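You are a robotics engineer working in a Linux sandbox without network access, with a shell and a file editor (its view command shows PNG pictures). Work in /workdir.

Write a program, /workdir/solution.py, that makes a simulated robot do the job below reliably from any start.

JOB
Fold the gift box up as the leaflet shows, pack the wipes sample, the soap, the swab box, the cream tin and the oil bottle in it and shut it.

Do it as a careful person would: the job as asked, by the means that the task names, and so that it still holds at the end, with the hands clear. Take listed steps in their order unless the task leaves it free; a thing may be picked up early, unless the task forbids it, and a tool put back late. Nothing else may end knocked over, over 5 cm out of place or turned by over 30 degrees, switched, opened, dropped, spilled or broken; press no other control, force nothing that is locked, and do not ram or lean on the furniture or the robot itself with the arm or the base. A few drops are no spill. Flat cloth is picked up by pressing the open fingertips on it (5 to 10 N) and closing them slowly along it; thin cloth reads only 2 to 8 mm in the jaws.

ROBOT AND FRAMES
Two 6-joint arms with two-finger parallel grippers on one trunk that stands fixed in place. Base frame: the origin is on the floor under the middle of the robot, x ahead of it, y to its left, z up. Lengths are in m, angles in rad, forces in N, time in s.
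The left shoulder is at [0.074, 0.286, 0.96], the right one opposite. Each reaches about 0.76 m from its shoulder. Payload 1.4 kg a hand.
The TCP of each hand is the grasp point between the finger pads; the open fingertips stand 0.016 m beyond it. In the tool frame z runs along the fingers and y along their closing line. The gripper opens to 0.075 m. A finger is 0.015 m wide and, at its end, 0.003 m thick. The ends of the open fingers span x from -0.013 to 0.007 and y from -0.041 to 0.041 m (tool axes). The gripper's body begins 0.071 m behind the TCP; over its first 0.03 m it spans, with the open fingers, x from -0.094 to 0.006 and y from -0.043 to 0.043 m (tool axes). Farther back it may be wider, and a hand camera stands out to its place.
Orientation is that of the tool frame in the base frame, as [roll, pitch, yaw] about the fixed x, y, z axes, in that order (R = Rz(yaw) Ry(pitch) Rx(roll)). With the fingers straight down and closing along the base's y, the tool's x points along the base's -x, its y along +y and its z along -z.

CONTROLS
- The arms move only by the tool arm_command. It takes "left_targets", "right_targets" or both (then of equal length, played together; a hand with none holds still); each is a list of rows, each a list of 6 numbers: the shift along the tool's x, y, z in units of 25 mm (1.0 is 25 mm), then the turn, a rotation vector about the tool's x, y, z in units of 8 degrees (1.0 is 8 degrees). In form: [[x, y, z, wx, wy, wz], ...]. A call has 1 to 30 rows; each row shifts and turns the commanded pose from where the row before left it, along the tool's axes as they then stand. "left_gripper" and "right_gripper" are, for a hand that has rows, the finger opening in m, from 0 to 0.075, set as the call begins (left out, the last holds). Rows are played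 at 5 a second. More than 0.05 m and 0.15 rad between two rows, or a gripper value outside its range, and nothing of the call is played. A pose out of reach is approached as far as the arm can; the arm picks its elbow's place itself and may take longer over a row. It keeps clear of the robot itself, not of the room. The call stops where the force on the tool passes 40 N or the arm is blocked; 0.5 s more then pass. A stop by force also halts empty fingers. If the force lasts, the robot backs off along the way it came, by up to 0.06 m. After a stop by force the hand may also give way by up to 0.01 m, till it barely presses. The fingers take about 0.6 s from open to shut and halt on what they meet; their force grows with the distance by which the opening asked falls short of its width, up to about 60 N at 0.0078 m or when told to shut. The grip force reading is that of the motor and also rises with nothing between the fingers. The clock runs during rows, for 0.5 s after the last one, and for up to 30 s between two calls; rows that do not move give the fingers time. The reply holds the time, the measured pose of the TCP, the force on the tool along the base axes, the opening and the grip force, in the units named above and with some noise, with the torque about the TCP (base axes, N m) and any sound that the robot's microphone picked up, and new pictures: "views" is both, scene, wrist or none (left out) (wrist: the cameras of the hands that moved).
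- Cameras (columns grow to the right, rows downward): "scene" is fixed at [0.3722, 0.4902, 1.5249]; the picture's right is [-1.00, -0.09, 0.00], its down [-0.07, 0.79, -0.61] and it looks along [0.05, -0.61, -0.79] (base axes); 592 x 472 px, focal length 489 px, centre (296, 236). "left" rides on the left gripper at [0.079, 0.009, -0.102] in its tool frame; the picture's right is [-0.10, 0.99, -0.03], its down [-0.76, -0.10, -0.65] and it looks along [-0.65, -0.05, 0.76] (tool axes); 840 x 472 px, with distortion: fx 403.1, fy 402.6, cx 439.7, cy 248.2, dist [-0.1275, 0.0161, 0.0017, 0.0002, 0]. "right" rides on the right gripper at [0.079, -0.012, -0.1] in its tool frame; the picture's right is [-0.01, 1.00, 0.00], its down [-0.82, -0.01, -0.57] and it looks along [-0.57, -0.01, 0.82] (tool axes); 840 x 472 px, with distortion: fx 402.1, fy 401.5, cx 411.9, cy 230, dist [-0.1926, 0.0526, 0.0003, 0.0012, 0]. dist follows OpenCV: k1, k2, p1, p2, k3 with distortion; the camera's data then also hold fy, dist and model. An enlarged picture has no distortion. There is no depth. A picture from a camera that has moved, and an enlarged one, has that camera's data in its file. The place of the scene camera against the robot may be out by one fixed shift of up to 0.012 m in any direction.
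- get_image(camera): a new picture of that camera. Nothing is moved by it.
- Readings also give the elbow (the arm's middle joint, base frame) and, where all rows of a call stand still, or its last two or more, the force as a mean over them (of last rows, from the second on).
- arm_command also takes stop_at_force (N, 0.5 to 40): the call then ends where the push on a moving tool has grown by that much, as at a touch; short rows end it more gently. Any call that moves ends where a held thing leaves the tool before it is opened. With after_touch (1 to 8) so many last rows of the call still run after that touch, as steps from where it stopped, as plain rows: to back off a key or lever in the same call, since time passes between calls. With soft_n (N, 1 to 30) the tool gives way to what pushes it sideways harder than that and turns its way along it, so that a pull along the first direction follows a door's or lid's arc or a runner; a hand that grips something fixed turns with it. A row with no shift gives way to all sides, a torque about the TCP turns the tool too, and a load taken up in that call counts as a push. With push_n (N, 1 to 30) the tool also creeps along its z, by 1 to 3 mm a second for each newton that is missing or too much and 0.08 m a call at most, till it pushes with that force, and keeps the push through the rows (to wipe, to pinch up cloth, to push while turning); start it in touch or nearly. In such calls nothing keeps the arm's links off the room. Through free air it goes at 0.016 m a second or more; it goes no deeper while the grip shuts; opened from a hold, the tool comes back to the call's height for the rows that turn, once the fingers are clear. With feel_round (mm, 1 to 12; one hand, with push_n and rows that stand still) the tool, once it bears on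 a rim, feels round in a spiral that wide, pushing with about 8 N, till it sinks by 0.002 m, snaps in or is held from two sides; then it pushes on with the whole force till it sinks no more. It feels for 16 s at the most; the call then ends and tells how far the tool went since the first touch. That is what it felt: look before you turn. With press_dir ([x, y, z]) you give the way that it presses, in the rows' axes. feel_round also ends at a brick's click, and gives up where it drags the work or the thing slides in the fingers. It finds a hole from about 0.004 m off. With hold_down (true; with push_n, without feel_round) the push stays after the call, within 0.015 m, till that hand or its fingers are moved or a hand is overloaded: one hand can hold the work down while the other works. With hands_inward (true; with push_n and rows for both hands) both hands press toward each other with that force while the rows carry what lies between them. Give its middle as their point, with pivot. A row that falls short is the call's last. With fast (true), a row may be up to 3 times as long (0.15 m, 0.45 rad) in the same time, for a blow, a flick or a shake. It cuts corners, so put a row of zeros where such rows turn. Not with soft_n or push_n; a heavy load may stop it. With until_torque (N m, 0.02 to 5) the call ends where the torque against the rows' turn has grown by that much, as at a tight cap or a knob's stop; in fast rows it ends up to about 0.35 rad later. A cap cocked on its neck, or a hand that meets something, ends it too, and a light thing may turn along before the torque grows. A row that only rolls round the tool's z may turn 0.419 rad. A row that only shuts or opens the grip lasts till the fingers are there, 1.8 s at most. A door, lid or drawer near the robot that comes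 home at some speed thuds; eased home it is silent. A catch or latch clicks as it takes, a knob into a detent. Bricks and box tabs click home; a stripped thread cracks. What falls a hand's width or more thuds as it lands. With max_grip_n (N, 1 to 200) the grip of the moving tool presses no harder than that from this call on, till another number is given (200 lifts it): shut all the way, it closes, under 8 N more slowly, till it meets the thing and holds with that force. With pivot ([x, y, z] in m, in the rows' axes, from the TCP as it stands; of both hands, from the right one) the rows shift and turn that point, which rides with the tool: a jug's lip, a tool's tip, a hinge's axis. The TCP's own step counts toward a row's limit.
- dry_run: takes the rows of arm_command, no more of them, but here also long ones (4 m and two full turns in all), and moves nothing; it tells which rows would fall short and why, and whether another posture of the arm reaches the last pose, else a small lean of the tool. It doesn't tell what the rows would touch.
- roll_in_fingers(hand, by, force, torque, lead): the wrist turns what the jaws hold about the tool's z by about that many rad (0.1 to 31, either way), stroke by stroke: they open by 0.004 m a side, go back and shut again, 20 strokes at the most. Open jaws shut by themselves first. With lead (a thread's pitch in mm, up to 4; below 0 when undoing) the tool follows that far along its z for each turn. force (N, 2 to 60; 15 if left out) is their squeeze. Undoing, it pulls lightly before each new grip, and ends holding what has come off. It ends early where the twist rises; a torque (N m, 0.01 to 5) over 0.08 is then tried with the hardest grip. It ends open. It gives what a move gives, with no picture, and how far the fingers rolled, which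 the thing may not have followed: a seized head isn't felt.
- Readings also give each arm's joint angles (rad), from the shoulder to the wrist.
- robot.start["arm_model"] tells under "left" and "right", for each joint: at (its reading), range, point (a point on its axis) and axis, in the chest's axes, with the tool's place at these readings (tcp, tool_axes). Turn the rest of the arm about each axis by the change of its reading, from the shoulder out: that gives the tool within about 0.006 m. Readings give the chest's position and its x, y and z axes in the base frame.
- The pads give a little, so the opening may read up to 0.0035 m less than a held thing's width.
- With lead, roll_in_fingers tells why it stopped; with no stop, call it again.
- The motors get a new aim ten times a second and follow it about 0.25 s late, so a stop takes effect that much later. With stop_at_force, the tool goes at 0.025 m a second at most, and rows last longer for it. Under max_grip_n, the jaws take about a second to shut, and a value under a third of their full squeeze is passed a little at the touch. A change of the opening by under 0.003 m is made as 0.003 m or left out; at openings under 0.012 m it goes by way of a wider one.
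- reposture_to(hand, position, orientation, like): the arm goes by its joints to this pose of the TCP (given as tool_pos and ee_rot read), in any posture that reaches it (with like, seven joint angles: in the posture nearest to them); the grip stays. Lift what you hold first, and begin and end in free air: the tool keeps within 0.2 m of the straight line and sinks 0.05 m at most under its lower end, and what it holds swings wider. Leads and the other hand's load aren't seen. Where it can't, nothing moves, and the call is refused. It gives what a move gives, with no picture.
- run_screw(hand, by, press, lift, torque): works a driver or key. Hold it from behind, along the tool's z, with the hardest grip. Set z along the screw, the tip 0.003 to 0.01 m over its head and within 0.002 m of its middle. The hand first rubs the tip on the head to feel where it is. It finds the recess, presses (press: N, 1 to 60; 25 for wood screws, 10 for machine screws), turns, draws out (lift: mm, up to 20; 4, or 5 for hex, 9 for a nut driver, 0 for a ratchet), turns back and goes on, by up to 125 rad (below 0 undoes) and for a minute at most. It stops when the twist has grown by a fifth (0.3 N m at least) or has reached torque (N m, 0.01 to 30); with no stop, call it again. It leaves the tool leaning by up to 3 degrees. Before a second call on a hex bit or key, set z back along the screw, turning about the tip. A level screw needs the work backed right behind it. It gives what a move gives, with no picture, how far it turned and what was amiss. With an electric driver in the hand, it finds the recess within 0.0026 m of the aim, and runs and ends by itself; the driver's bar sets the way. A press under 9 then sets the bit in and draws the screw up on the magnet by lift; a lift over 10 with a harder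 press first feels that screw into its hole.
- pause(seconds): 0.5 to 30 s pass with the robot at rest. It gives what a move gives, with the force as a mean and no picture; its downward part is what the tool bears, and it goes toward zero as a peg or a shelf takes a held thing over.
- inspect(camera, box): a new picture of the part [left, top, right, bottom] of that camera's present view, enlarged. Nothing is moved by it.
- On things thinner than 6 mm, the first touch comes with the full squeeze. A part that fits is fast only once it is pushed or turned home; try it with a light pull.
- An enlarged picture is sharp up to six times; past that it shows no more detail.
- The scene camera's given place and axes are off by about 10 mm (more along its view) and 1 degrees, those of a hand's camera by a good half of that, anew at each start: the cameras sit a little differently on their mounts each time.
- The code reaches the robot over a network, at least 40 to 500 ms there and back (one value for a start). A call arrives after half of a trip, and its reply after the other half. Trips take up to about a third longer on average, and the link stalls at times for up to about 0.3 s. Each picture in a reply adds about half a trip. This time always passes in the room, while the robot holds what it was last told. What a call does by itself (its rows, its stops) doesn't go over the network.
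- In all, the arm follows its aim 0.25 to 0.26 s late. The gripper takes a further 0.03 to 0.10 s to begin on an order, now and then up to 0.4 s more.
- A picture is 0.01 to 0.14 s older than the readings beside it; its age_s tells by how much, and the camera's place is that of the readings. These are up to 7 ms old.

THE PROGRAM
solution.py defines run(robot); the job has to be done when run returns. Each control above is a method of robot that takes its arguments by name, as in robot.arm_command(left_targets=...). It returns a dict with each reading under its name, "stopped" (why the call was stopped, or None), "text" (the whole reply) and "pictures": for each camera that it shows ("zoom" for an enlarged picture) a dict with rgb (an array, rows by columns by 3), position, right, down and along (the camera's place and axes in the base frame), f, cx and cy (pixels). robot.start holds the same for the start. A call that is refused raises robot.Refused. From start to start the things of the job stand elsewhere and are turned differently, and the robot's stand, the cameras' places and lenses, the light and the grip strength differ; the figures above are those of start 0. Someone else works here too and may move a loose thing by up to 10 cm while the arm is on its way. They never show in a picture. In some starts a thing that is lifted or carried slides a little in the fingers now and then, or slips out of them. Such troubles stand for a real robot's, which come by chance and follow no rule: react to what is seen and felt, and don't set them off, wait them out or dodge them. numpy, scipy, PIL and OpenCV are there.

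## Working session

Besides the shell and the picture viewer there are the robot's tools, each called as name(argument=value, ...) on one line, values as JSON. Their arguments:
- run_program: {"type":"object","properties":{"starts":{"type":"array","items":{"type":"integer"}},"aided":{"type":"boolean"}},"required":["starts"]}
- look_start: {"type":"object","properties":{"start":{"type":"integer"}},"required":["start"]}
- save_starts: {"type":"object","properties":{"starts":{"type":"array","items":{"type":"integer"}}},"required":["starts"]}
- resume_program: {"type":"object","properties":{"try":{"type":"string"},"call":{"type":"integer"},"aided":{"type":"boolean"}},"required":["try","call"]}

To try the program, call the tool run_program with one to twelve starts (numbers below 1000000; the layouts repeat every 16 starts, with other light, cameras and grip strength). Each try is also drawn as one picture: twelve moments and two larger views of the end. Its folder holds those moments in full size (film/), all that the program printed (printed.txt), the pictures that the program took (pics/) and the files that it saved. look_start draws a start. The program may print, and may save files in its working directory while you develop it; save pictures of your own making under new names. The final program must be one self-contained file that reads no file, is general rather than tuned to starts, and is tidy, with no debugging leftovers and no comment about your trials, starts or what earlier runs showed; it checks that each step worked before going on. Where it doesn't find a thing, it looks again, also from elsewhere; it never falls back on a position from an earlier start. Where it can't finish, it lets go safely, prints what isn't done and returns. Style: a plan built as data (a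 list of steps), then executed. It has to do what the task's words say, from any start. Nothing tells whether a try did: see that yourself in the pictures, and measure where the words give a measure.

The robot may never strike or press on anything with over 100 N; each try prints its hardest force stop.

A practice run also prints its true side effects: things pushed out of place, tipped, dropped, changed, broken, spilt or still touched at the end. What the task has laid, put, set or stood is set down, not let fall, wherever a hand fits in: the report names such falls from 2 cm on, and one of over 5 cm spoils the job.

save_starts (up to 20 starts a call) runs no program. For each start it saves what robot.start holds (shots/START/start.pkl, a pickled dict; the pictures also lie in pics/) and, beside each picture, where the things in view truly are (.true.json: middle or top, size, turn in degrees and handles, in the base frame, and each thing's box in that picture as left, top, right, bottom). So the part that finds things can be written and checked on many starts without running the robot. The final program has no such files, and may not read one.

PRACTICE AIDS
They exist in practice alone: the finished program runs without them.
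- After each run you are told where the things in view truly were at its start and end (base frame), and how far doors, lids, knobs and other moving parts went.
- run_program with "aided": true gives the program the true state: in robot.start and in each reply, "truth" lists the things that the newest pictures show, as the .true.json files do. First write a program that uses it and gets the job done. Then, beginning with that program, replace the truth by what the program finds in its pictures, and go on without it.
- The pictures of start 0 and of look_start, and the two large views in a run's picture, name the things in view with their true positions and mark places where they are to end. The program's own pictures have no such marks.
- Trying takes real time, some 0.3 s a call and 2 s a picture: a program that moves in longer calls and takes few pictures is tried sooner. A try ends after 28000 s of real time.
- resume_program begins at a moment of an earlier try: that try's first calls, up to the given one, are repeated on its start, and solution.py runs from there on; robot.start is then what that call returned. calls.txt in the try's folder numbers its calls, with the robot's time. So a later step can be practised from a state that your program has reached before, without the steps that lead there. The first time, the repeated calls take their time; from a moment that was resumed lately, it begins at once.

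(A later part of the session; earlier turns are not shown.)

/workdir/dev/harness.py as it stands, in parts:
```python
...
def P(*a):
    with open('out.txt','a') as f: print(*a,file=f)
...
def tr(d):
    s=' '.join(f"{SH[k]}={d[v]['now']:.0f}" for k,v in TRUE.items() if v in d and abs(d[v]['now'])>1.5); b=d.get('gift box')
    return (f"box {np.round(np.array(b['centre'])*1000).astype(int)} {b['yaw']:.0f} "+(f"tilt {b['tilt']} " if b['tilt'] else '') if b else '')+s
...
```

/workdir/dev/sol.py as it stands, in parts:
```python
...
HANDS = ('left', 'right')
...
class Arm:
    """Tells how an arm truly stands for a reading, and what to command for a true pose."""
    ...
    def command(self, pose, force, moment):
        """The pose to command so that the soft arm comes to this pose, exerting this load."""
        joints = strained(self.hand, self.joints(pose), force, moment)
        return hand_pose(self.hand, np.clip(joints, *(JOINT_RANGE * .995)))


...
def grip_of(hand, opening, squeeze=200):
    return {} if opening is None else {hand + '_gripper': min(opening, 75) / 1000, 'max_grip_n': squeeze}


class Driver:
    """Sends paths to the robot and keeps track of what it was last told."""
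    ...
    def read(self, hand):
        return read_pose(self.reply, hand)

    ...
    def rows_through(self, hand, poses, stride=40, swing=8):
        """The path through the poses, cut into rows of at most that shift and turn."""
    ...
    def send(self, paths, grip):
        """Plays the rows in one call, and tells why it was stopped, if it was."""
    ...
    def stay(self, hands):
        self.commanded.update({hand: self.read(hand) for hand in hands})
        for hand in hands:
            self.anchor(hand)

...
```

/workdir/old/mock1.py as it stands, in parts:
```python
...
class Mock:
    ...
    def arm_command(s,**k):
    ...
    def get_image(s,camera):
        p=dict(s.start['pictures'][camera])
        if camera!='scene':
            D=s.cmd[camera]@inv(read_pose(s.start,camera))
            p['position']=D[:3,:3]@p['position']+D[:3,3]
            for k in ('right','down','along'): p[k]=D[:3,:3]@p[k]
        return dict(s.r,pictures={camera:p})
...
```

```bash
cd /workdir; ls runs/089_start116 runs/089_start116/film; ls runs/089_start116/pics | wc -l; ls runs/089_start116/pics | grep png | tr '\n' ' ' | cut -c1-3000; cat runs/089_start116/pics/$(ls runs/089_start116/pics | grep json | tail -1)
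```

```text
runs/089_start116:
calls.txt
film
film.png
pics
printed.txt
solution.py

runs/089_start116/film:
00_0s.png
01_43s.png
02_94s.png
03_185s.png
04_305s.png
05_481s.png
06_777s.png
07_970s.png
08_1201s.png
09_1478s.png
10_1819s.png
11_2207s.png
348
000_left.png 000_right.png 000_scene.png 006_scene.png 010_left.png 014_left.png 018_left.png 022_left.png 026_left.png 030_left.png 034_left.png 037_left.png 041_left.png 047_right.png 051_right.png 054_right.png 058_right.png 062_right.png 066_right.png 069_right.png 073_right.png 077_right.png 080_right.png 084_right.png 088_right.png 091_right.png 099_left.png 1000_right.png 1005_left.png 1006_right.png 1011_left.png 1012_right.png 102_left.png 106_left.png 109_left.png 114_left.png 118_left.png 128_left.png 132_left.png 142_left.png 145_left.png 155_left.png 156_right.png 163_left.png 173_left.png 174_right.png 180_left.png 192_left.png 193_right.png 199_left.png 200_right.png 203_left.png 215_left.png 216_right.png 222_left.png 232_left.png 233_right.png 239_left.png 251_left.png 252_right.png 257_left.png 258_right.png 264_left.png 277_left.png 278_right.png 285_left.png 300_left.png 301_right.png 307_left.png 322_left.png 323_right.png 326_left.png 336_left.png 337_right.png 342_left.png 356_left.png 357_right.png 363_left.png 372_left.png 373_right.png 379_left.png 393_left.png 394_right.png 399_left.png 413_left.png 414_right.png 417_left.png 426_left.png 427_right.png 434_left.png 448_left.png 449_right.png 454_right.png 465_right.png 471_left.png 480_left.png 483_left.png 493_left.png 494_right.png 497_left.png 509_left.png 510_right.png 513_left.png 529_left.png 530_right.png 535_left.png 550_left.png 551_right.png 556_left.png 572_left.png 573_right.png 578_left.png 579_right.png 582_left.png 729_left.png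 730_right.png 735_left.png 736_right.png 741_left.png 752_left.png 755_left.png 764_left.png 765_right.png 770_left.png 781_left.png 782_right.png 788_left.png 789_right.png 792_left.png 801_left.png 802_right.png 807_left.png 808_right.png 813_left.png 824_left.png 825_right.png 828_left.png 838_left.png 839_right.png 844_right.png 855_left.png 856_right.png 861_left.png 862_right.png 867_left.png 887_left.png 888_right.png 893_left.png 894_right.png 899_left.png 912_left.png 913_right.png 918_left.png 919_right.png 924_left.png 943_left.png 944_right.png 949_left.png 950_right.png 956_left.png 957_right.png 962_left.png 963_right.png 968_left.png 969_right.png 974_left.png 975_right.png 980_left.png 981_right.png 986_left.png 987_right.png 993_left.png 994_right.png 999_left.png 
{"position": [0.3638, 0.2641, 1.0575], "right": [0.6155, 0.7872, 0.0382], "down": [0.6023, -0.5012, 0.6214], "along": [0.5083, -0.3594, -0.7826], "f": 350.5, "cx": 426.1, "cy": 239.8, "fy": 350.5, "dist": [-0.1807, 0.0596, 0.0007, -0.0005, 0], "model": "radial", "age_s": 0.054}
```

View /workdir/runs/089_start116/film.png

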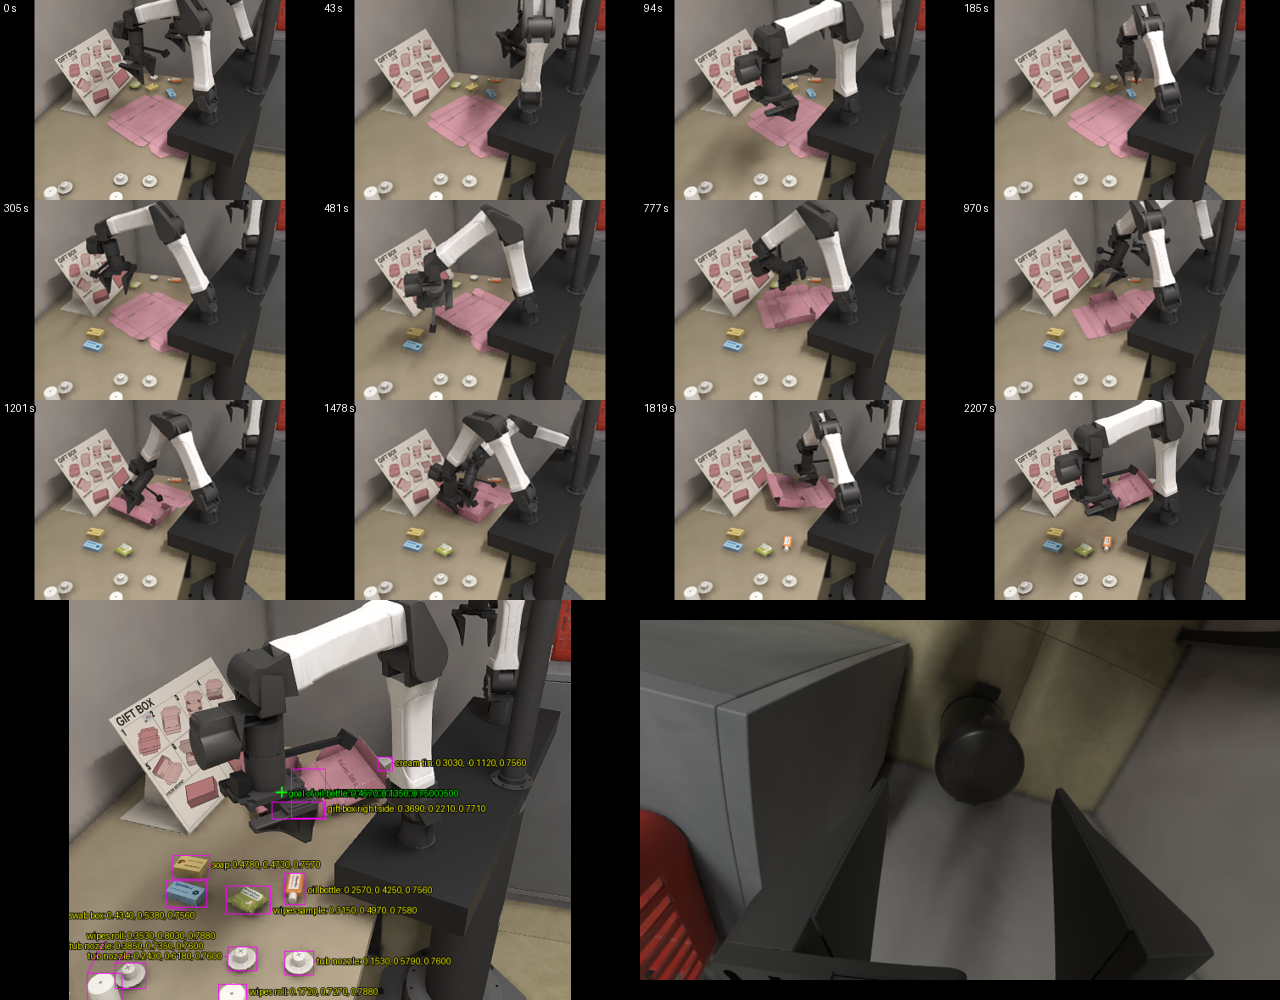

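```bash
cd /workdir && cat > dev/mont.py <<'E'
import sys,cv2,numpy as np,glob
run=sys.argv[1]; cols=int(sys.argv[2]); W=int(sys.argv[3]); ims=[]
for n in sys.argv[4:]:
    f=(glob.glob(f'/workdir/runs/{run}/pics/{n}_*.png') or glob.glob(f'/workdir/runs/{n}'))[0]; im=cv2.imread(f); im=cv2.resize(im,(W,W*9//16),interpolation=cv2.INTER_AREA); cv2.putText(im,n[:14],(4,16),0,.5,(0,255,255),1); ims.append(im)
while len(ims)%cols: ims.append(ims[0]*0)
cv2.imwrite('/tmp/m.png',np.vstack([np.hstack(ims[i:i+cols]) for i in range(0,len(ims),cols)]))
E
python dev/mont.py 089_start116 3 560 550 572 578 729 730 735 736 764 765 781 782 788; sed -n 520,700p runs/089_start116/calls.txt | awk '{printf "%s:%s:%s ", $1,$2,substr($4,1,3)}'
```

```text
520:1286.0:rep 521:1286.2:get 522:1286.5:get 523:1291.9:arm 524:1292.8:rep 525:1293.0:get 526:1298.7:arm 527:1299.6:rep 528:1303.2:arm 529:1304.7:arm 530:1306.0:arm 531:1307.3:arm 532:1308.6:arm 533:1312.3:arm 534:1314.2:arm 535:1317.8:arm 536:1318.9:arm 537:1323.8:arm 538:1326.5:arm 539:1329.2:arm 540:1331.9:arm 541:1334.6:arm 542:1337.3:arm 543:1339.9:arm 544:1345.0:arm 545:1347.7:arm 546:1350.4:arm 547:1352.3:arm 548:1353.2:rep 549:1354.1:rep 550:1355.7:arm 551:1356.6:rep 552:1357.5:rep 553:1359.2:arm 554:1360.1:rep 555:1361.0:rep 556:1362.6:arm 557:1363.5:rep 558:1364.4:rep 559:1366.2:arm 560:1367.1:rep 561:1368.0:rep 562:1369.9:arm 563:1370.8:rep 564:1371.7:rep 565:1373.5:arm 566:1374.4:rep 567:1375.3:rep 568:1376.8:arm 569:1377.7:rep 570:1378.6:rep 571:1380.1:arm 572:1381.0:rep 573:1381.9:rep 574:1383.5:arm 575:1384.3:rep 576:1385.2:rep 577:1387.0:arm 578:1387.9:rep 579:1388.8:rep 580:1390.3:arm 581:1391.2:rep 582:1392.1:rep 583:1393.7:arm 584:1394.6:rep 585:1395.5:rep 586:1397.0:arm 587:1397.9:rep 588:1398.8:rep 589:1400.3:arm 590:1401.2:rep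 591:1402.1:rep 592:1403.7:arm 593:1404.6:rep 594:1405.5:rep 595:1407.0:arm 596:1407.9:rep 597:1408.8:rep 598:1410.3:arm 599:1411.2:rep 600:1412.1:rep 601:1413.6:arm 602:1414.5:rep 603:1415.4:rep 604:1416.9:arm 605:1417.8:rep 606:1418.7:rep 607:1420.6:arm 608:1421.5:rep 609:1422.4:rep 610:1424.1:arm 611:1425.0:rep 612:1425.9:rep 613:1428.1:arm 614:1429.0:rep 615:1429.9:rep 616:1431.6:arm 617:1432.5:rep 618:1433.4:rep 619:1435.2:arm 620:1436.0:rep 621:1436.9:rep 622:1438.5:arm 623:1439.4:rep 624:1440.3:rep 625:1442.1:arm 626:1443.0:rep 627:1443.9:rep 628:1445.7:arm 629:1446.6:rep 630:1447.5:rep 631:1449.1:arm 632:1450.0:rep 633:1450.9:rep 634:1452.5:arm 635:1453.4:rep 636:1454.3:rep 637:1456.0:arm 638:1456.9:rep 639:1457.8:rep 640:1459.4:arm 641:1460.3:rep 642:1461.2:rep 643:1462.8:arm 644:1463.7:rep 645:1464.6:rep 646:1466.2:arm 647:1467.1:rep 648:1468.0:rep 649:1470.1:arm 650:1471.0:rep 651:1471.9:rep 652:1473.4:arm 653:1474.3:rep 654:1475.2:rep 655:1477.7:arm 656:1479.0:arm 657:1480.3:arm 658:1482.1:arm 659:1486.0:arm 660:1487.9:arm 661:1489.0:arm 662:1491.9:arm 663:1495.8:arm 664:1498.3:arm 665:1500.9:arm 666:1501.8:rep 667:1504.0:arm 668:1504.8:rep 669:1505.0:get 670:1505.3:get 671:1514.1:arm 672:1515.0:rep 673:1517.2:arm 674:1518.1:rep 675:1518.2:get 676:1518.5:get 677:1539.0:arm 678:1539.8:rep 679:1544.2:arm 680:1545.1:rep 681:1545.2:get 682:1548.4:arm 683:1549.7:arm 684:1551.0:arm 685:1554.3:arm 686:1555.8:arm 687:1560.3:arm 688:1561.2:rep 689:1563.3:arm 690:1565.4:arm 691:1565.5:get 692:1568.0:arm 693:1568.9:rep 694:1569.0:get 695:1571.3:arm 696:1574.1:arm 697:1575.6:arm 698:1577.5:arm 699:1581.3:arm 700:1582.2:rep 
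```

View /tmp/m.png

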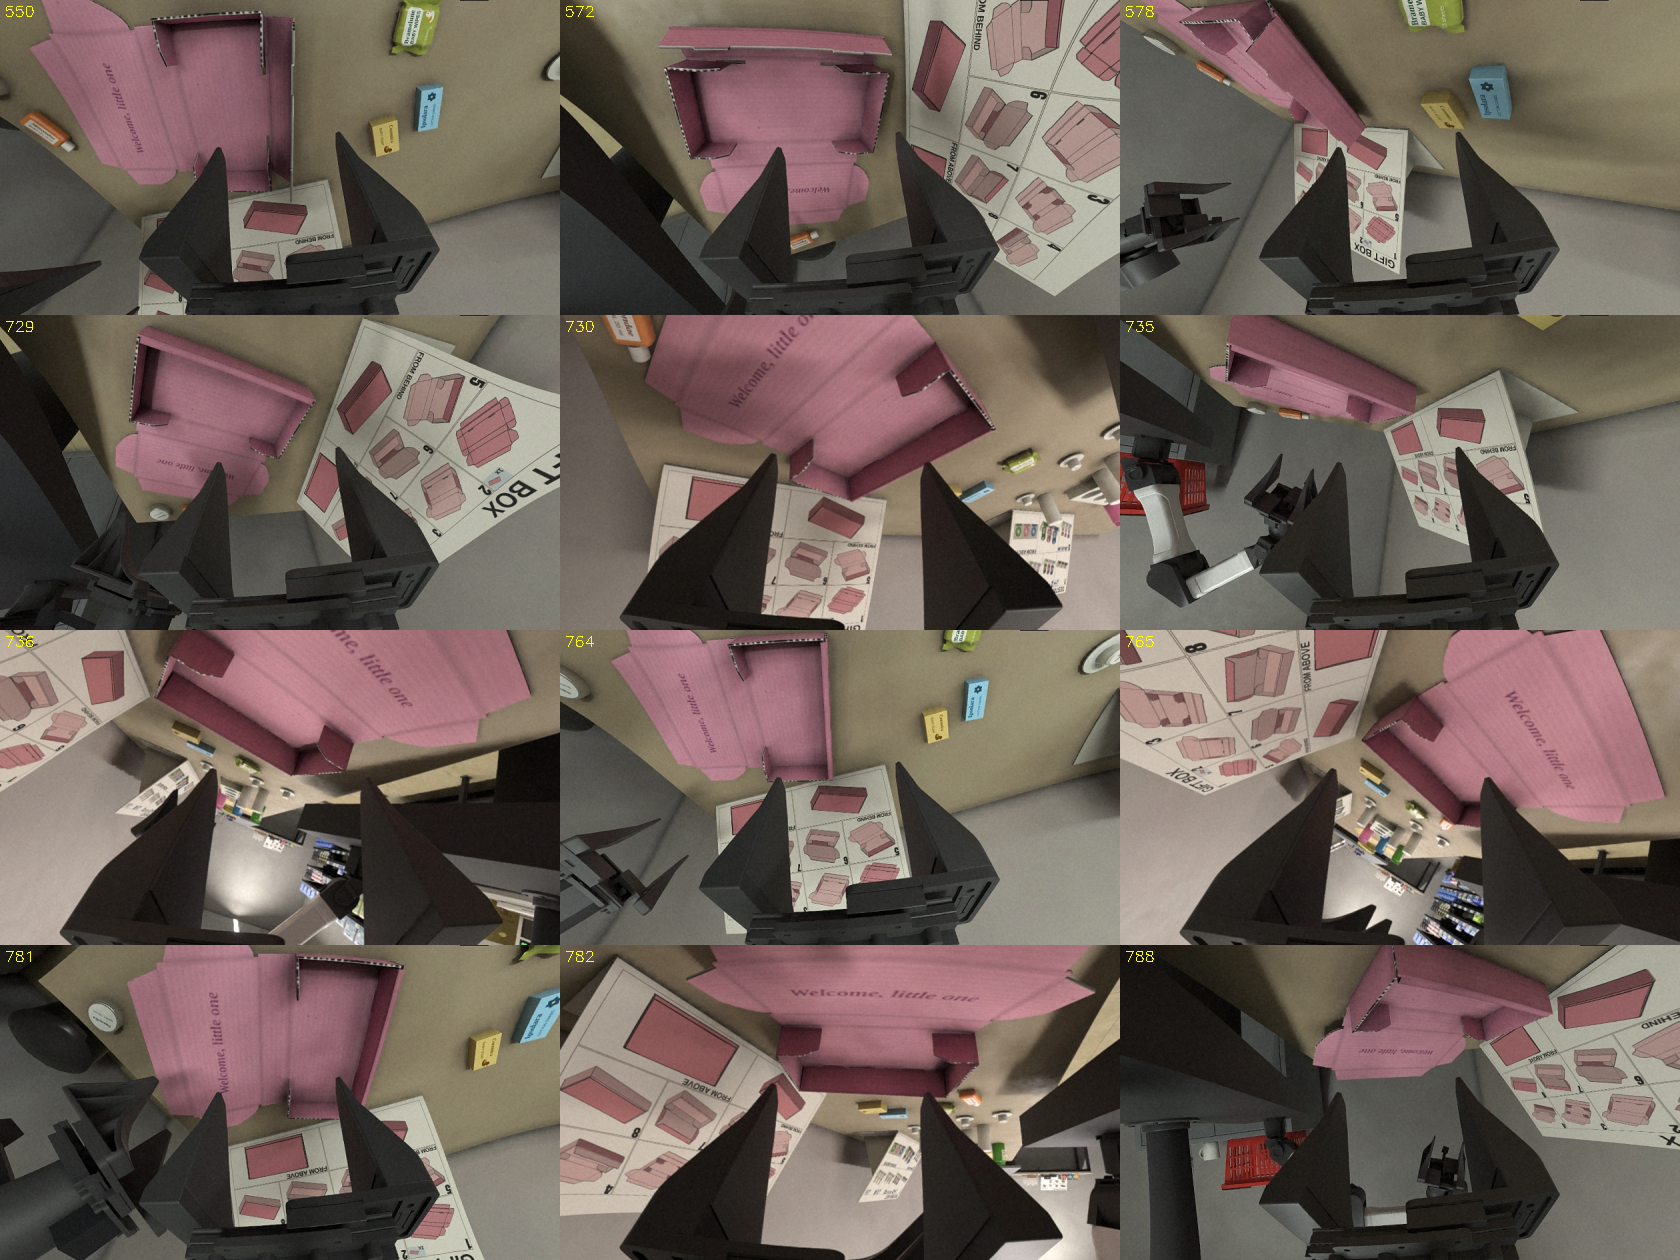

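```bash
cd /workdir && cat > solution.py <<'E'
import sys; sys.path.insert(0,'/workdir/dev')
from harness import *
def show(r):
    P(r['text'][:1500] if r.get('stopped') else {k:r[k] for k in ('left_tool_pos','left_ft_force','left_opening','left_grip_force','right_ft_force')}); P(tr({t['name']:t for t in r.get('truth') or []}))
def run(robot):
    show(robot.start)
    for h in HANDS: show(robot.get_image(camera=h))
    d=Driver(robot); d.stay(HANDS); show(d.reply)
    for k in range(2):
        show(robot.arm_command(left_targets=[[0]*6],right_targets=[[0]*6]))
    for h in HANDS: show(robot.get_image(camera=h))
E
grep -c "heard.*click" runs/08[2-7]_*/out.txt | tr '\n' ' '; grep -h "heard" runs/08[2-7]_*/out.txt | sort | uniq -c
```

```text
runs/082_start33/out.txt:1 runs/082_start35/out.txt:1 runs/082_start36/out.txt:1 runs/082_start38/out.txt:1 runs/082_start45/out.txt:1 runs/082_start46/out.txt:1 runs/082_start47/out.txt:1 runs/082_start73/out.txt:0 runs/083_start34/out.txt:1 runs/083_start37/out.txt:1 runs/083_start39/out.txt:1 runs/083_start40/out.txt:1 runs/083_start44/out.txt:1 runs/083_start48/out.txt:1 runs/083_start52/out.txt:1 runs/083_start89/out.txt:0 runs/084_start105/out.txt:1 runs/084_start42/out.txt:1 runs/084_start43/out.txt:1 runs/084_start49/out.txt:1 runs/084_start51/out.txt:1 runs/084_start61/out.txt:1 runs/084_start64/out.txt:1 runs/084_start68/out.txt:1 runs/085_start13/out.txt:0 runs/085_start8/out.txt:0 runs/086_start50/out.txt:1 runs/086_start53/out.txt:1 runs/086_start54/out.txt:1 runs/086_start55/out.txt:1 runs/086_start56/out.txt:1 runs/086_start58/out.txt:1 runs/086_start62/out.txt:1 runs/086_start67/out.txt:1 runs/087_start59/out.txt:1 runs/087_start60/out.txt:1 runs/087_start63/out.txt:1 runs/087_start65/out.txt:1 runs/087_start66/out.txt:1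 runs/087_start69/out.txt:1 runs/087_start71/out.txt:1 runs/087_start72/out.txt:1      38   heard click, click
      2   heard thud
```

resume_program(try="089_start116", call=547, aided=true)

```text
start 116: the program crashed; ended at 1353 s after 1 calls; force stops 0; side effects: gift front is still touched; gift inner is still touched; picture: runs/090_start116/film.png
truly, at the start (base frame, m): gift box middle [0.336, 0.264, 0.748], turned 76.0 degrees; wipes sample middle [0.553, 0.061, 0.758], turned 102.0 degrees; gift box inside top [0.334, 0.265, 0.75], turned 76.0 degrees; soap middle [0.461, 0.046, 0.757], turned -105.0 degrees; swab box middle [0.346, 0.05, 0.756], turned 135.0 degrees; cream tin middle [0.505, -0.052, 0.756], turned -154.0 degrees; oil bottle middle [0.393, -0.085, 0.756], turned 21.0 degrees; gift box back wall middle [0.252, 0.286, 0.748], turned to -0.0 degrees (shut 90.0, open 0.0); gift box front wall middle [0.42, 0.243, 0.748], turned to -0.1 degrees (shut 90.0, open 0.0); gift box wall top middle [0.445, 0.237, 0.748], turned to 0.0 degrees (shut 90.0, open 0.0); gift box right side middle [0.372, 0.404, 0.748], turned to -0.0 degrees (shut 90.0, open 0.0); gift box inner wall middle [0.47, 0.23, 0.748], turned to 0.0 degrees (shut 90.0, open 0.0); gift box right back ear middle [0.288, 0.425, 0.748], turned to 0.0 degrees (shut 90.0, open 0.0); gift box left side middle [0.301, 0.124, 0.748], turned to -0.0 degrees (shut 90.0, open 0.0); gift box right front ear middle [0.458, 0.382, 0.748], turned to -0.0 degrees (shut 90.0, open 0.0); gift box lid middle [0.173, 0.306, 0.748], turned to 0.1 degrees (shut 90.0, open 0.0)
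truly, at the end (base frame, m): gift box middle [0.402, 0.224, 0.748], turned 174.0 degrees; wipes sample middle [0.315, 0.497, 0.758], turned 174.0 degrees; gift box inside top [0.401, 0.223, 0.75], turned 174.0 degrees; soap middle [0.478, 0.473, 0.757], turned 13.0 degrees; swab box middle [0.434, 0.538, 0.756], turned -173.0 degrees; oil bottle middle [0.393, -0.085, 0.756], turned 21.0 degrees; gift box inner wall middle [0.406, 0.269, 0.776], turned to 44.2 degrees (shut 90.0, open 0.0); gift box front wall middle [0.409, 0.289, 0.771], turned to 88.2 degrees (shut 90.0, open 0.0); gift box wall top middle [0.408, 0.286, 0.793], turned to 97.8 degrees (shut 90.0, open 0.0); gift box back wall middle [0.392, 0.138, 0.748], turned to 0.0 degrees (shut 90.0, open 0.0); gift box right back ear middle [0.3, 0.176, 0.771], turned to 94.5 degrees (shut 90.0, open 0.0); gift box left back ear middle [0.49, 0.155, 0.771], turned to 93.2 degrees (shut 90.0, open 0.0); gift box right side middle [0.281, 0.237, 0.771], turned to 90.6 degrees (shut 90.0, open 0.0); gift box left side middle [0.522, 0.211, 0.771], turned to 90.6 degrees (shut 90.0, open 0.0); gift box lid middle [0.383, 0.057, 0.748], turned to 0.1 degrees (shut 90.0, open 0.0); gift box right lid wing middle [0.25, 0.069, 0.748], turned to 0.6 degrees (shut 90.0, open 0.0)
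truly, parts that move: gift box back wall turns from 90 (shut) to 0 (open) degrees: -0 at the start, -8.5 to 1.1 on the way, 0 at the end; gift box front wall turns from 90 (shut) to 0 (open) degrees: -0.1 at the start, -3.9 to 88.2 on the way, 88.2 at the end; gift box wall top turns from 90 (shut) to 0 (open) degrees: 0 at the start, 0 to 114 on the way, 97.8 at the end; gift box right side turns from 90 (shut) to 0 (open) degrees: -0 at the start, -0.1 to 132 on the way, 90.6 at the end; gift box inner wall turns from 90 (shut) to 0 (open) degrees: 0 at the start, 0 to 44.2 on the way, 44.2 at the end; gift box right back ear turns from 90 (shut) to 0 (open) degrees: 0 at the start, 0 to 158.1 on the way, 94.5 at the end; gift box left side turns from 90 (shut) to 0 (open) degrees: -0 at the start, -0.1 to 132.2 on the way, 90.6 at the end; gift box right front ear turns from 90 (shut) to 0 (open) degrees: -0 at the start, -1 to 154.3 on the way, 89.5 at the end
Traceback (most recent call last):
  File "solution.py", line 7, in run
    for h in HANDS: show(robot.get_image(camera=h))
                    ~~~~^^^^^^^^^^^^^^^^^^^^^^^^^^^
  File "solution.py", line 4, in show
    P(r['text'][:1500] if r.get('stopped') else {k:r[k] for k in ('left_tool_pos','left_ft_force','left_opening','left_grip_force','right_ft_force')}); P(tr({t['name']:t for t in r.get('truth') or []}))
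                                                   ~^^^
KeyError: 'left_tool_pos'
```

```bash
cd /workdir && cat runs/090_start116/out.txt; sed -i "s/{k:r\[k\] for k/{k:r.get(k) for k/" solution.py; dev/step '086_start5[03]' 'fw tuck' 60 1 '^  [0-9]|heard' | cut -c1-110 | head -40
```

```text
clock: 1352.3
left_tool_pos: [0.3963, 0.2765, 0.7736]
left_ee_rot: [-2.944, 0.229, 3.08]
left_ft_force: [-0.1, -0.5, 0.3]
left_mean force: [-0.96, 0.37, 5.04]
left_torque: [-0.01, 0.03, 0.04]
left_opening: 0.0343
left_grip_force: 4.0
left_joint angles: [-0.026, 0.508, 0.0, 2.075, 0.349, 1.354, -0.087]
left_elbow: [0.208, 0.3038, 1.191]
right_tool_pos: [0.3902, 0.2072, 0.7765]
right_ee_rot: [2.409, 0.038, 3.053]
right_ft_force: [-1.0, -0.3, 0.0]
right_mean force: [-0.15, -0.87, 17.05]
right_torque: [0.03, 0.01, 0.02]
right_opening: 0.0
right_grip_force: 38.8
right_joint angles: [0.829, 1.145, 0.0, 1.108, 0.251, 1.176, 1.035]
right_elbow: [0.236, -0.108, 1.069]
left joints allow a turn about the tool's z of: [1.92, -2.269]
chest position: [-0.0001, 0.0, 0.96]
chest axes: [[1.0, -0.0001, 0.0], [0.0001, 1.0, 0.0], [0.0, 0.0, 1.0]]
stopped in row 5 (left hand): the held thing left the tool; the commanded pose is now the measured one
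box [402 224 748] 174 fw=88 wt=98 iw=44 lfe=90 lbe=93 rs=91 rfe=90 rbe=94
086_start50
 heard click, click
086_start53
 heard click, click
```

```bash
cd /workdir && cat > solution.py <<'E'
import sys; sys.path.insert(0,'/workdir/dev')
from harness import *
def show(r,tag=''):
    P(tag,r.get('stopped'),*[r.get(k) for k in ('left_tool_pos','left_ft_force','left_opening','left_grip_force','right_ft_force')]); P('   ',tr({t['name']:t for t in r.get('truth') or []}))
def run(robot):
    d=Driver(robot); d.stay(HANDS); show(d.reply)
    goal={h:Arm(h).command(d.read(h),np.array([0,0,-f]),np.zeros(3)) for h,f in zip(HANDS,(6,16))}
    for grip in [grip_of('left',34,50)]*3+[{}]*2+[grip_of('left',34,50)]+[grip_of('left',27,50),grip_of('left',18,50)]:
        rows={h:d.rows_through(h,[goal[h]]*3,20) for h in HANDS}; n=max(map(len,rows.values())); rows={h:r+r[-1:]*(n-len(r)) for h,r in rows.items()}
        s=d.send(rows,grip); show(d.reply,grip)
        if s: d.stay(HANDS)
    robot.get_image(camera='left')
E
grep -B32 "heard click" runs/086_start5[03]/out.txt -h | grep " l d" | cut -c1-100
```

```text
  489 5 l d[1,1,-2] 0deg F[0,0,0] o25.3 g0 wt=55
  501 1 l d[1,3,4] 0deg F[1,0,0] o30.3 g0
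  502 2 l d[0,2,-2] 0deg F[0,0,0] o2.2 g51 rs=90 rbe=91
  503 3 l d[-1,1,-2] 1deg F[-1,-1,0] o2.4 g25 [361,146,748,3,0]
  504 4 l d[0,-3,-2] 0deg F[-2,0,1] o30.4 g0 rs=79
  518 2 l d[1,5,-2] 1deg F[-1,-2,-18] o0.0 g44
  454 5 l d[1,0,-3] 0deg F[0,0,1] o25.5 g0 wt=50
  466 1 l d[2,2,3] 1deg F[0,-1,0] o30.3 g0
  467 2 l d[-1,1,-3] 1deg F[-2,0,0] o5.2 g1 ls=79 rs=83 rbe=90 [386,270,741,14,0]
  468 3 l d[0,1,-3] 1deg F[0,-2,0] o2.2 g25 rs=89 [351,170,741,15,0]
  469 4 l d[-1,0,-4] 1deg F[0,0,0] o30.3 g0 rs=79
  483 2 l d[-1,3,-2] 1deg F[-1,-1,-18] o0.0 g44
```

resume_program(try="089_start116", call=547, aided=true)

```text
start 116: the program ran to its end; ended at 1369 s after 13 calls; force stops 0; side effects: gift is still touched; gift front is still touched; gift inner is still touched; picture: runs/091_start116/film.png
truly, at the start (base frame, m): gift box middle [0.336, 0.264, 0.748], turned 76.0 degrees; wipes sample middle [0.553, 0.061, 0.758], turned 102.0 degrees; gift box inside top [0.334, 0.265, 0.75], turned 76.0 degrees; soap middle [0.461, 0.046, 0.757], turned -105.0 degrees; swab box middle [0.346, 0.05, 0.756], turned 135.0 degrees; cream tin middle [0.505, -0.052, 0.756], turned -154.0 degrees; oil bottle middle [0.393, -0.085, 0.756], turned 21.0 degrees; gift box back wall middle [0.252, 0.286, 0.748], turned to -0.0 degrees (shut 90.0, open 0.0); gift box front wall middle [0.42, 0.243, 0.748], turned to -0.1 degrees (shut 90.0, open 0.0); gift box wall top middle [0.445, 0.237, 0.748], turned to 0.0 degrees (shut 90.0, open 0.0); gift box right side middle [0.372, 0.404, 0.748], turned to -0.0 degrees (shut 90.0, open 0.0); gift box inner wall middle [0.47, 0.23, 0.748], turned to 0.0 degrees (shut 90.0, open 0.0); gift box right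 back ear middle [0.288, 0.425, 0.748], turned to 0.0 degrees (shut 90.0, open 0.0); gift box left side middle [0.301, 0.124, 0.748], turned to -0.0 degrees (shut 90.0, open 0.0); gift box right front ear middle [0.458, 0.382, 0.748], turned to -0.0 degrees (shut 90.0, open 0.0); gift box lid middle [0.173, 0.306, 0.748], turned to 0.1 degrees (shut 90.0, open 0.0)
truly, at the end (base frame, m): gift box middle [0.401, 0.222, 0.748], turned 174.0 degrees; wipes sample middle [0.315, 0.497, 0.758], turned 174.0 degrees; gift box inside top [0.401, 0.22, 0.75], turned 174.0 degrees; soap middle [0.478, 0.473, 0.757], turned 13.0 degrees; swab box middle [0.434, 0.538, 0.756], turned -173.0 degrees; oil bottle middle [0.393, -0.085, 0.756], turned 21.0 degrees; gift box front wall middle [0.408, 0.286, 0.771], turned to 88.6 degrees (shut 90.0, open 0.0); gift box inner wall middle [0.407, 0.272, 0.772], turned to 62.9 degrees (shut 90.0, open 0.0); gift box wall top middle [0.408, 0.283, 0.793], turned to 95.9 degrees (shut 90.0, open 0.0); gift box back wall middle [0.392, 0.136, 0.748], turned to 0.0 degrees (shut 90.0, open 0.0); gift box right back ear middle [0.3, 0.174, 0.77], turned to 94.5 degrees (shut 90.0, open 0.0); gift box left back ear middle [0.49, 0.153, 0.77], turned to 93.2 degrees (shut 90.0, open 0.0); gift box right side middle [0.281, 0.235, 0.771], turned to 90.5 degrees (shut 90.0, open 0.0); gift box left side middle [0.522, 0.209, 0.771], turned to 90.6 degrees (shut 90.0, open 0.0); gift box lid middle [0.383, 0.055, 0.748], turned to 0.0 degrees (shut 90.0, open 0.0); gift box right lid wing middle [0.25, 0.067, 0.748], turned to 0.6 degrees (shut 90.0, open 0.0)
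truly, parts that move: gift box back wall turns from 90 (shut) to 0 (open) degrees: -0 at the start, -0 to -0 on the way, 0 at the end; gift box front wall turns from 90 (shut) to 0 (open) degrees: -0.1 at the start, -0.1 to 88.6 on the way, 88.6 at the end; gift box wall top turns from 90 (shut) to 0 (open) degrees: 0 at the start, 0 to 97.9 on the way, 95.9 at the end; gift box right side turns from 90 (shut) to 0 (open) degrees: -0 at the start, -0 to 90.6 on the way, 90.5 at the end; gift box inner wall turns from 90 (shut) to 0 (open) degrees: 0 at the start, 0 to 62.9 on the way, 62.9 at the end; gift box right back ear turns from 90 (shut) to 0 (open) degrees: 0 at the start, 0 to 94.5 on the way, 94.5 at the end; gift box left side turns from 90 (shut) to 0 (open) degrees: -0 at the start, -0 to 90.6 on the way, 90.6 at the end; gift box right front ear turns from 90 (shut) to 0 (open) degrees: -0 at the start, -0 to -0 on the way, -0 at the end
```

```bash
cd /workdir && cut -c1-200 runs/091_start116/out.txt; grep -B14 "heard click" runs/086_start5[03]/out.txt -h | cut -c1-100;  grep -B45 "FAILED" runs/087_start63/out.txt | sed -n 12,46p | cut -c1-100
```

```text
 None [0.3963, 0.2765, 0.7735] [0.0, 0.1, 0.1] 0.0343 3.7 [-0.8, -0.7, 0.5]
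    box [402 224 748] 174 fw=88 wt=98 iw=44 ls=91 lbe=93 rs=91 rbe=94
{'left_gripper': 0.034, 'max_grip_n': 50} None [0.3956, 0.2771, 0.7726] [1.4, 0.9, 2.7] 0.0342 3.4 [0.4, -0.6, 16.9]
    box [402 224 748] 174 fw=88 wt=98 iw=44 ls=91 lbe=93 rs=91 rbe=94
{'left_gripper': 0.034, 'max_grip_n': 50} None [0.3956, 0.2771, 0.7726] [0.2, -0.2, 2.9] 0.0342 3.5 [0.3, 0.4, 16.8]
    box [402 224 748] 174 fw=88 wt=98 iw=44 ls=91 lbe=93 rs=91 rbe=94
{'left_gripper': 0.034, 'max_grip_n': 50} None [0.3956, 0.2771, 0.7726] [0.5, 0.1, 3.7] 0.0342 3.2 [0.0, -1.3, 15.6]
    box [402 224 748] 174 fw=88 wt=98 iw=44 ls=91 lbe=93 rs=91 rbe=94
{} None [0.3956, 0.2771, 0.7726] [-0.3, 0.2, 4.2] 0.0342 3.6 [0.8, -0.3, 16.5]
    box [402 224 748] 174 fw=88 wt=98 iw=44 ls=91 lbe=93 rs=91 rbe=94
{} None [0.3956, 0.2771, 0.7726] [0.0, 0.1, 3.1] 0.0342 3.1 [-0.5, -0.2, 16.4]
    box [402 224 748] 174 fw=88 wt=98 iw=44 ls=91 lbe=93 rs=91 rbe=94
{'left_gripper': 0.034, 'max_grip_n': 50} None [0.3956, 0.2771, 0.7726] [0.0, 0.3, 4.1] 0.0342 3.5 [-0.5, -0.5, 16.4]
    box [402 224 748] 174 fw=88 wt=98 iw=44 ls=91 lbe=93 rs=91 rbe=94
{'left_gripper': 0.027, 'max_grip_n': 50} stopped in row 1 (left hand): the held thing left the tool; the commanded pose is now the measured one [0.3976, 0.2798, 0.7728] [0.3, -0.7, 0.7] 0.0271 3.7 [-
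    box [402 224 748] 174 fw=88 wt=98 iw=54 ls=91 lbe=93 rs=91 rbe=94
{'left_gripper': 0.018, 'max_grip_n': 50} None [0.396, 0.2804, 0.7717] [0.3, 1.4, 2.2] 0.0221 24.1 [-0.2, 0.0, 15.9]
    box [401 222 748] 174 fw=89 wt=96 iw=63 ls=91 lbe=93 rs=90 rbe=94
  524 7 r d[2,-2,7] 1deg F[3,1,-15] o41.5 g8 wt=89 iw=13
  525 8 r d[2,-2,7] 1deg F[1,1,-15] o41.1 g6 iw=14 lfe=105 rfe=105
  526 9 r d[1,-3,6] 1deg F[1,2,-17] o41.0 g5 iw=16 lfe=104 rfe=104
  527 10 r d[1,-4,4] 0deg F[0,1,-17] o40.6 g3 iw=21 lfe=102 rfe=102
  528 18 r d[1,-5,0] 1deg F[0,1,-13] o40.1 g1 iw=31 lfe=98 rfe=98
  529 28 r d[0,-10,-13] 2deg F[-1,-2,-7] o40.3 g2 wt=99 iw=41 ls=91 lfe=91 rfe=91
  530 38 r d[-1,1,-9] 0deg F[1,0,-4] o34.0 g2 iw=48
  534 39 r d[-2,0,-9] 0deg F[0,0,-3] o26.5 g3 iw=59 lfe=90 rfe=90 [362,148,748,3,0]
  535 40 r d[-2,2,-8] 1deg F[1,3,-3] o23.6 g43 fw=89 wt=94 iw=66
  536 41 r d[-2,0,-2] 1deg F[2,1,-5] o27.9 g3 iw=62 ls=89
  537 42 r d[-3,0,-1] 1deg F[0,0,0] o8.5 g57 fw=90 wt=71 iw=109 ls=88
  538 43 r d[0,1,1] 1deg F[0,0,0] o13.4 g0 wt=70
  539 44 r d[0,0,1] 1deg F[0,0,-1] o8.5 g57 iw=111
  540 45 r d[0,0,1] 0deg F[0,-1,-1] o8.8 g19
  heard click, click
--
  489 7 r d[-5,-1,6] 2deg F[1,0,-14] o41.1 g5 iw=13 lfe=101
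  490 8 r d[-4,-1,5] 2deg F[0,0,-15] o41.1 g4 iw=14 lfe=100 rfe=100
  491 9 r d[-5,-2,4] 2deg F[0,0,-16] o41.1 g3 wt=92 iw=16
  492 10 r d[-6,-2,1] 2deg F[0,0,-17] o40.7 g2 wt=91 iw=22 lfe=97 rfe=97
  493 18 r d[-5,-4,-2] 2deg F[0,-1,-12] o40.7 g3 iw=31 lfe=94 rfe=94
  494 28 r d[-10,-15,-23] 3deg F[-1,-2,-8] o40.3 g1 fw=89 wt=96 iw=61 ls=90 lfe=90 rs=90 rfe=90
  495 38 r d[-8,-4,-9] 2deg F[1,1,-6] o34.0 g2
  496 39 r d[-9,-1,-9] 2deg F[1,0,-5] o27.0 g2
  497 40 r d[-8,1,-8] 2deg F[2,3,-4] o23.7 g43 wt=94 iw=66
  498 41 r d[-8,-1,-3] 2deg F[2,1,-6] o28.1 g4 iw=61
  499 42 r d[-7,-2,0] 2deg F[0,-1,0] o8.5 g51 fw=90 wt=72 iw=109 ls=88 rs=88
  500 43 r d[1,0,1] 0deg F[2,1,-1] o12.6 g0 wt=70
  501 44 r d[1,0,1] 1deg F[-1,-1,-2] o8.5 g58 iw=111
  502 45 r d[1,0,1] 1deg F[-1,-1,0] o8.9 g25
  heard click, click
  look 550 2 0.85  err [-1,0,0] 
S 515-550 fw bend [403,26,10] fw=45 wt=48
  way right [0,-150,75] z [0,-7,7] y [-10,0,0] q [8,49,-7,52,48,-6]
  hover [ 5.3  7.8 -0.9]
  556 2 l d[0,2,-1] 1deg F[1,-3,-18] o0.0 g42
  558 3 r d[1,-1,0] 1deg F[0,0,0] o44.9 g0
  559 4 r d[-3,1,-3] 1deg F[-2,4,1] o45.2 g1 fw=92 wt=53 lfe=102 rfe=103
  560 5 r d[-3,-4,1] 0deg F[1,3,-5] o44.9 g0 wt=65 iw=8 lfe=107 rs=82 rfe=108
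  561 6 r d[-3,-7,2] 1deg F[2,1,-14] o45.2 g2 wt=88 iw=12 rs=92
  562 7 r d[-3,-5,8] 1deg F[2,1,-16] o40.6 g2
  563 8 r d[-3,-5,8] 1deg F[1,1,-14] o40.6 g2
  564 9 r d[-3,-6,8] 1deg F[1,1,-16] o40.6 g1 iw=14 rfe=106
  565 10 r d[-3,-6,7] 1deg F[0,1,-17] o40.6 g2 lfe=105
  566 11 r d[-3,-6,6] 1deg F[0,1,-18] o40.6 g2 iw=17 lfe=104 rfe=104
  567 12 r d[-3,-7,4] 1deg F[0,1,-19] o40.6 g2 iw=22 lfe=102 rfe=102
  568 18 r d[-3,-8,2] 1deg F[1,0,-13] o40.6 g1 iw=27 lfe=100 rfe=100
  569 19 r d[-6,-15,-23] 4deg F[-1,-1,-11] o40.6 g1 fw=91 wt=98 iw=51 lfe=92 rfe=92
  570 38 r d[-5,-4,-10] 1deg F[1,0,-5] o33.9 g1 fw=88 wt=96 lfe=90 rs=90 rfe=90 [395,31,745,11,0]
  571 39 r d[-6,-6,-10] 2deg F[1,1,-4] o26.1 g4 iw=60
  572 40 r d[-5,-5,-9] 2deg F[2,4,-3] o23.8 g53 wt=94 iw=66
  573 41 r d[-5,-6,-2] 1deg F[1,2,-9] o29.3 g8 wt=92 iw=60 rs=89
  574 42 r d[-5,-6,-1] 2deg F[-1,1,-2] o8.4 g46 fw=90 wt=71 iw=109
  575 43 r d[-1,1,0] 0deg F[2,1,0] o12.5 g0 wt=70
  576 44 r d[-1,0,0] 0deg F[-1,-1,-3] o8.4 g55 iw=111
  577 45 r d[-1,0,0] 1deg F[0,-1,-1] o8.7 g23
  heard click, click
  579 46 r d[0,-1,9] 1deg F[-3,0,-4] o9.0 g25 wt=80 iw=100
  580 55 r d[-1,-1,-5] 1deg F[2,-1,1] o18.0 g0
  584 57 r d[-1,-1,-1] 0deg F[0,0,0] o0.0 g42
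  586 58 r d[-3,3,-4] 1deg F[0,1,-24] o0.0 g42 wt=88 iw=91
  587 61 r d[-2,-1,-7] 0deg F[-3,-2,0] o0.0 g42
  588 62 l d[0,-2,-3] 0deg F[-1,1,1] o0.0 g42
  look 594 2 0.83 UNSURE err [1,2,0] wt=25 iw=-24
  look 600 4 0.86 UNSURE err [1,3,0] wt=27 iw=-26
S 550-600 fw tuck [405,26,10] fw=90 wt=115 iw=65 ls=91 rs=91 rfe=89 FAILED
```

```bash
cd /workdir && cat > solution.py <<'E'
import sys; sys.path.insert(0,'/workdir/dev')
from harness import *
def show(r,tag=''):
    P(tag,r.get('stopped'),*[r.get(k) for k in ('left_tool_pos','left_ee_rot','left_mean force','left_opening','left_grip_force','right_ft_force')]); P('   ',tr({t['name']:t for t in r.get('truth') or []}))
def run(robot):
    show(robot.start); pickle.dump(dict(robot.start),open('s.pkl','wb'))
    for h in HANDS: show(robot.get_image(camera=h))
E
cp solution.py dev/peek.py
```

```text
(no output)
```

resume_program(try="089_start116", call=659, aided=true)

```text
start 116: the program ran to its end; ended at 1487 s after 2 calls; force stops 0; side effects: gift is still touched; gift front is still touched; gift inner is still touched; picture: runs/092_start116/film.png
truly, at the start (base frame, m): gift box middle [0.336, 0.264, 0.748], turned 76.0 degrees; wipes sample middle [0.553, 0.061, 0.758], turned 102.0 degrees; gift box inside top [0.334, 0.265, 0.75], turned 76.0 degrees; soap middle [0.461, 0.046, 0.757], turned -105.0 degrees; swab box middle [0.346, 0.05, 0.756], turned 135.0 degrees; cream tin middle [0.505, -0.052, 0.756], turned -154.0 degrees; oil bottle middle [0.393, -0.085, 0.756], turned 21.0 degrees; gift box back wall middle [0.252, 0.286, 0.748], turned to -0.0 degrees (shut 90.0, open 0.0); gift box front wall middle [0.42, 0.243, 0.748], turned to -0.1 degrees (shut 90.0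, open 0.0); gift box wall top middle [0.445, 0.237, 0.748], turned to 0.0 degrees (shut 90.0, open 0.0); gift box right side middle [0.372, 0.404, 0.748], turned to -0.0 degrees (shut 90.0, open 0.0); gift box inner wall middle [0.47, 0.23, 0.748], turned to 0.0 degrees (shut 90.0, open 0.0); gift box right back ear middle [0.288, 0.425, 0.748], turned to 0.0 degrees (shut 90.0, open 0.0); gift box left side middle [0.301, 0.124, 0.748], turned to -0.0 degrees (shut 90.0, open 0.0); gift box right front ear middle [0.458, 0.382, 0.748], turned to -0.0 degrees (shut 90.0, open 0.0); gift box lid middle [0.173, 0.306, 0.748], turned to 0.1 degrees (shut 90.0, open 0.0)
truly, at the end (base frame, m): gift box middle [0.402, 0.208, 0.748], turned 173.0 degrees; wipes sample middle [0.315, 0.497, 0.758], turned 174.0 degrees; gift box inside top [0.402, 0.206, 0.75], turned 173.0 degrees; soap middle [0.478, 0.473, 0.757], turned 13.0 degrees; swab box middle [0.434, 0.538, 0.756], turned -173.0 degrees; cream tin middle [0.303, -0.112, 0.756], turned -138.0 degrees; oil bottle middle [0.393, -0.085, 0.756], turned 21.0 degrees; gift box front wall middle [0.41, 0.272, 0.771], turned to 88.7 degrees (shut 90.0, open 0.0); gift box inner wall middle [0.409, 0.261, 0.773], turned to 92.4 degrees (shut 90.0, open 0.0); gift box wall top middle [0.41, 0.269, 0.794], turned to 76.9 degrees (shut 90.0, open 0.0); gift box back wall middle [0.391, 0.122, 0.748], turned to 0.0 degrees (shut 90.0, open 0.0); gift box right back ear middle [0.299, 0.162, 0.771], turned to 94.5 degrees (shut 90.0, open 0.0); gift box right side middle [0.281, 0.224, 0.771], turned to 90.0 degrees (shut 90.0, open 0.0); gift box left back ear middle [0.489, 0.135, 0.77], turned to 90.7 degrees (shut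 90.0, open 0.0); gift box left side middle [0.522, 0.192, 0.771], turned to 90.7 degrees (shut 90.0, open 0.0); gift box lid middle [0.38, 0.041, 0.748], turned to -0.0 degrees (shut 90.0, open 0.0)
truly, parts that move: gift box back wall turns from 90 (shut) to 0 (open) degrees: -0 at the start, -0 to 0.2 on the way, 0 at the end; gift box front wall turns from 90 (shut) to 0 (open) degrees: -0.1 at the start, -0.1 to 88.7 on the way, 88.7 at the end; gift box wall top turns from 90 (shut) to 0 (open) degrees: 0 at the start, 0 to 98.1 on the way, 76.9 at the end; gift box right side turns from 90 (shut) to 0 (open) degrees: -0 at the start, -0 to 90.6 on the way, 90 at the end; gift box inner wall turns from 90 (shut) to 0 (open) degrees: 0 at the start, 0 to 92.4 on the way, 92.4 at the end; gift box right back ear turns from 90 (shut) to 0 (open) degrees: 0 at the start, 0 to 94.5 on the way, 94.5 at the end; gift box left side turns from 90 (shut) to 0 (open) degrees: -0 at the start, -0 to 90.7 on the way, 90.7 at the end; gift box right front ear turns from 90 (shut) to 0 (open) degrees: -0 at the start, -0 to -0 on the way, -0 at the end
```

```bash
cd /workdir; cat runs/092_start116/out.txt; ls runs/092_start116/pics; python - <<'E'
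import glob,cv2,numpy as np
f=sorted(glob.glob('/workdir/runs/092_start116/pics/*.png'))[-2:]
cv2.imwrite('/tmp/m.png',np.hstack([cv2.imread(x) for x in f]))
E
```

```text
 None [0.3981, 0.2689, 0.7666] [-3.07, 0.239, 3.04] [-0.2, 0.11, -1.67] 0.0169 50.7 [-1.4, -1.0, 17.6]
    box [402 208 748] 173 fw=89 wt=78 iw=91 ls=91 lbe=91 rs=90 rbe=94
 None None None None None None None
    box [402 208 748] 173 fw=89 wt=78 iw=91 ls=91 lbe=91 rs=90 rbe=94
 None None None None None None None
    box [402 208 748] 173 fw=89 wt=77 iw=92 ls=91 lbe=91 rs=90 rbe=94
722_left.json
722_left.png
723_right.json
723_right.png
```

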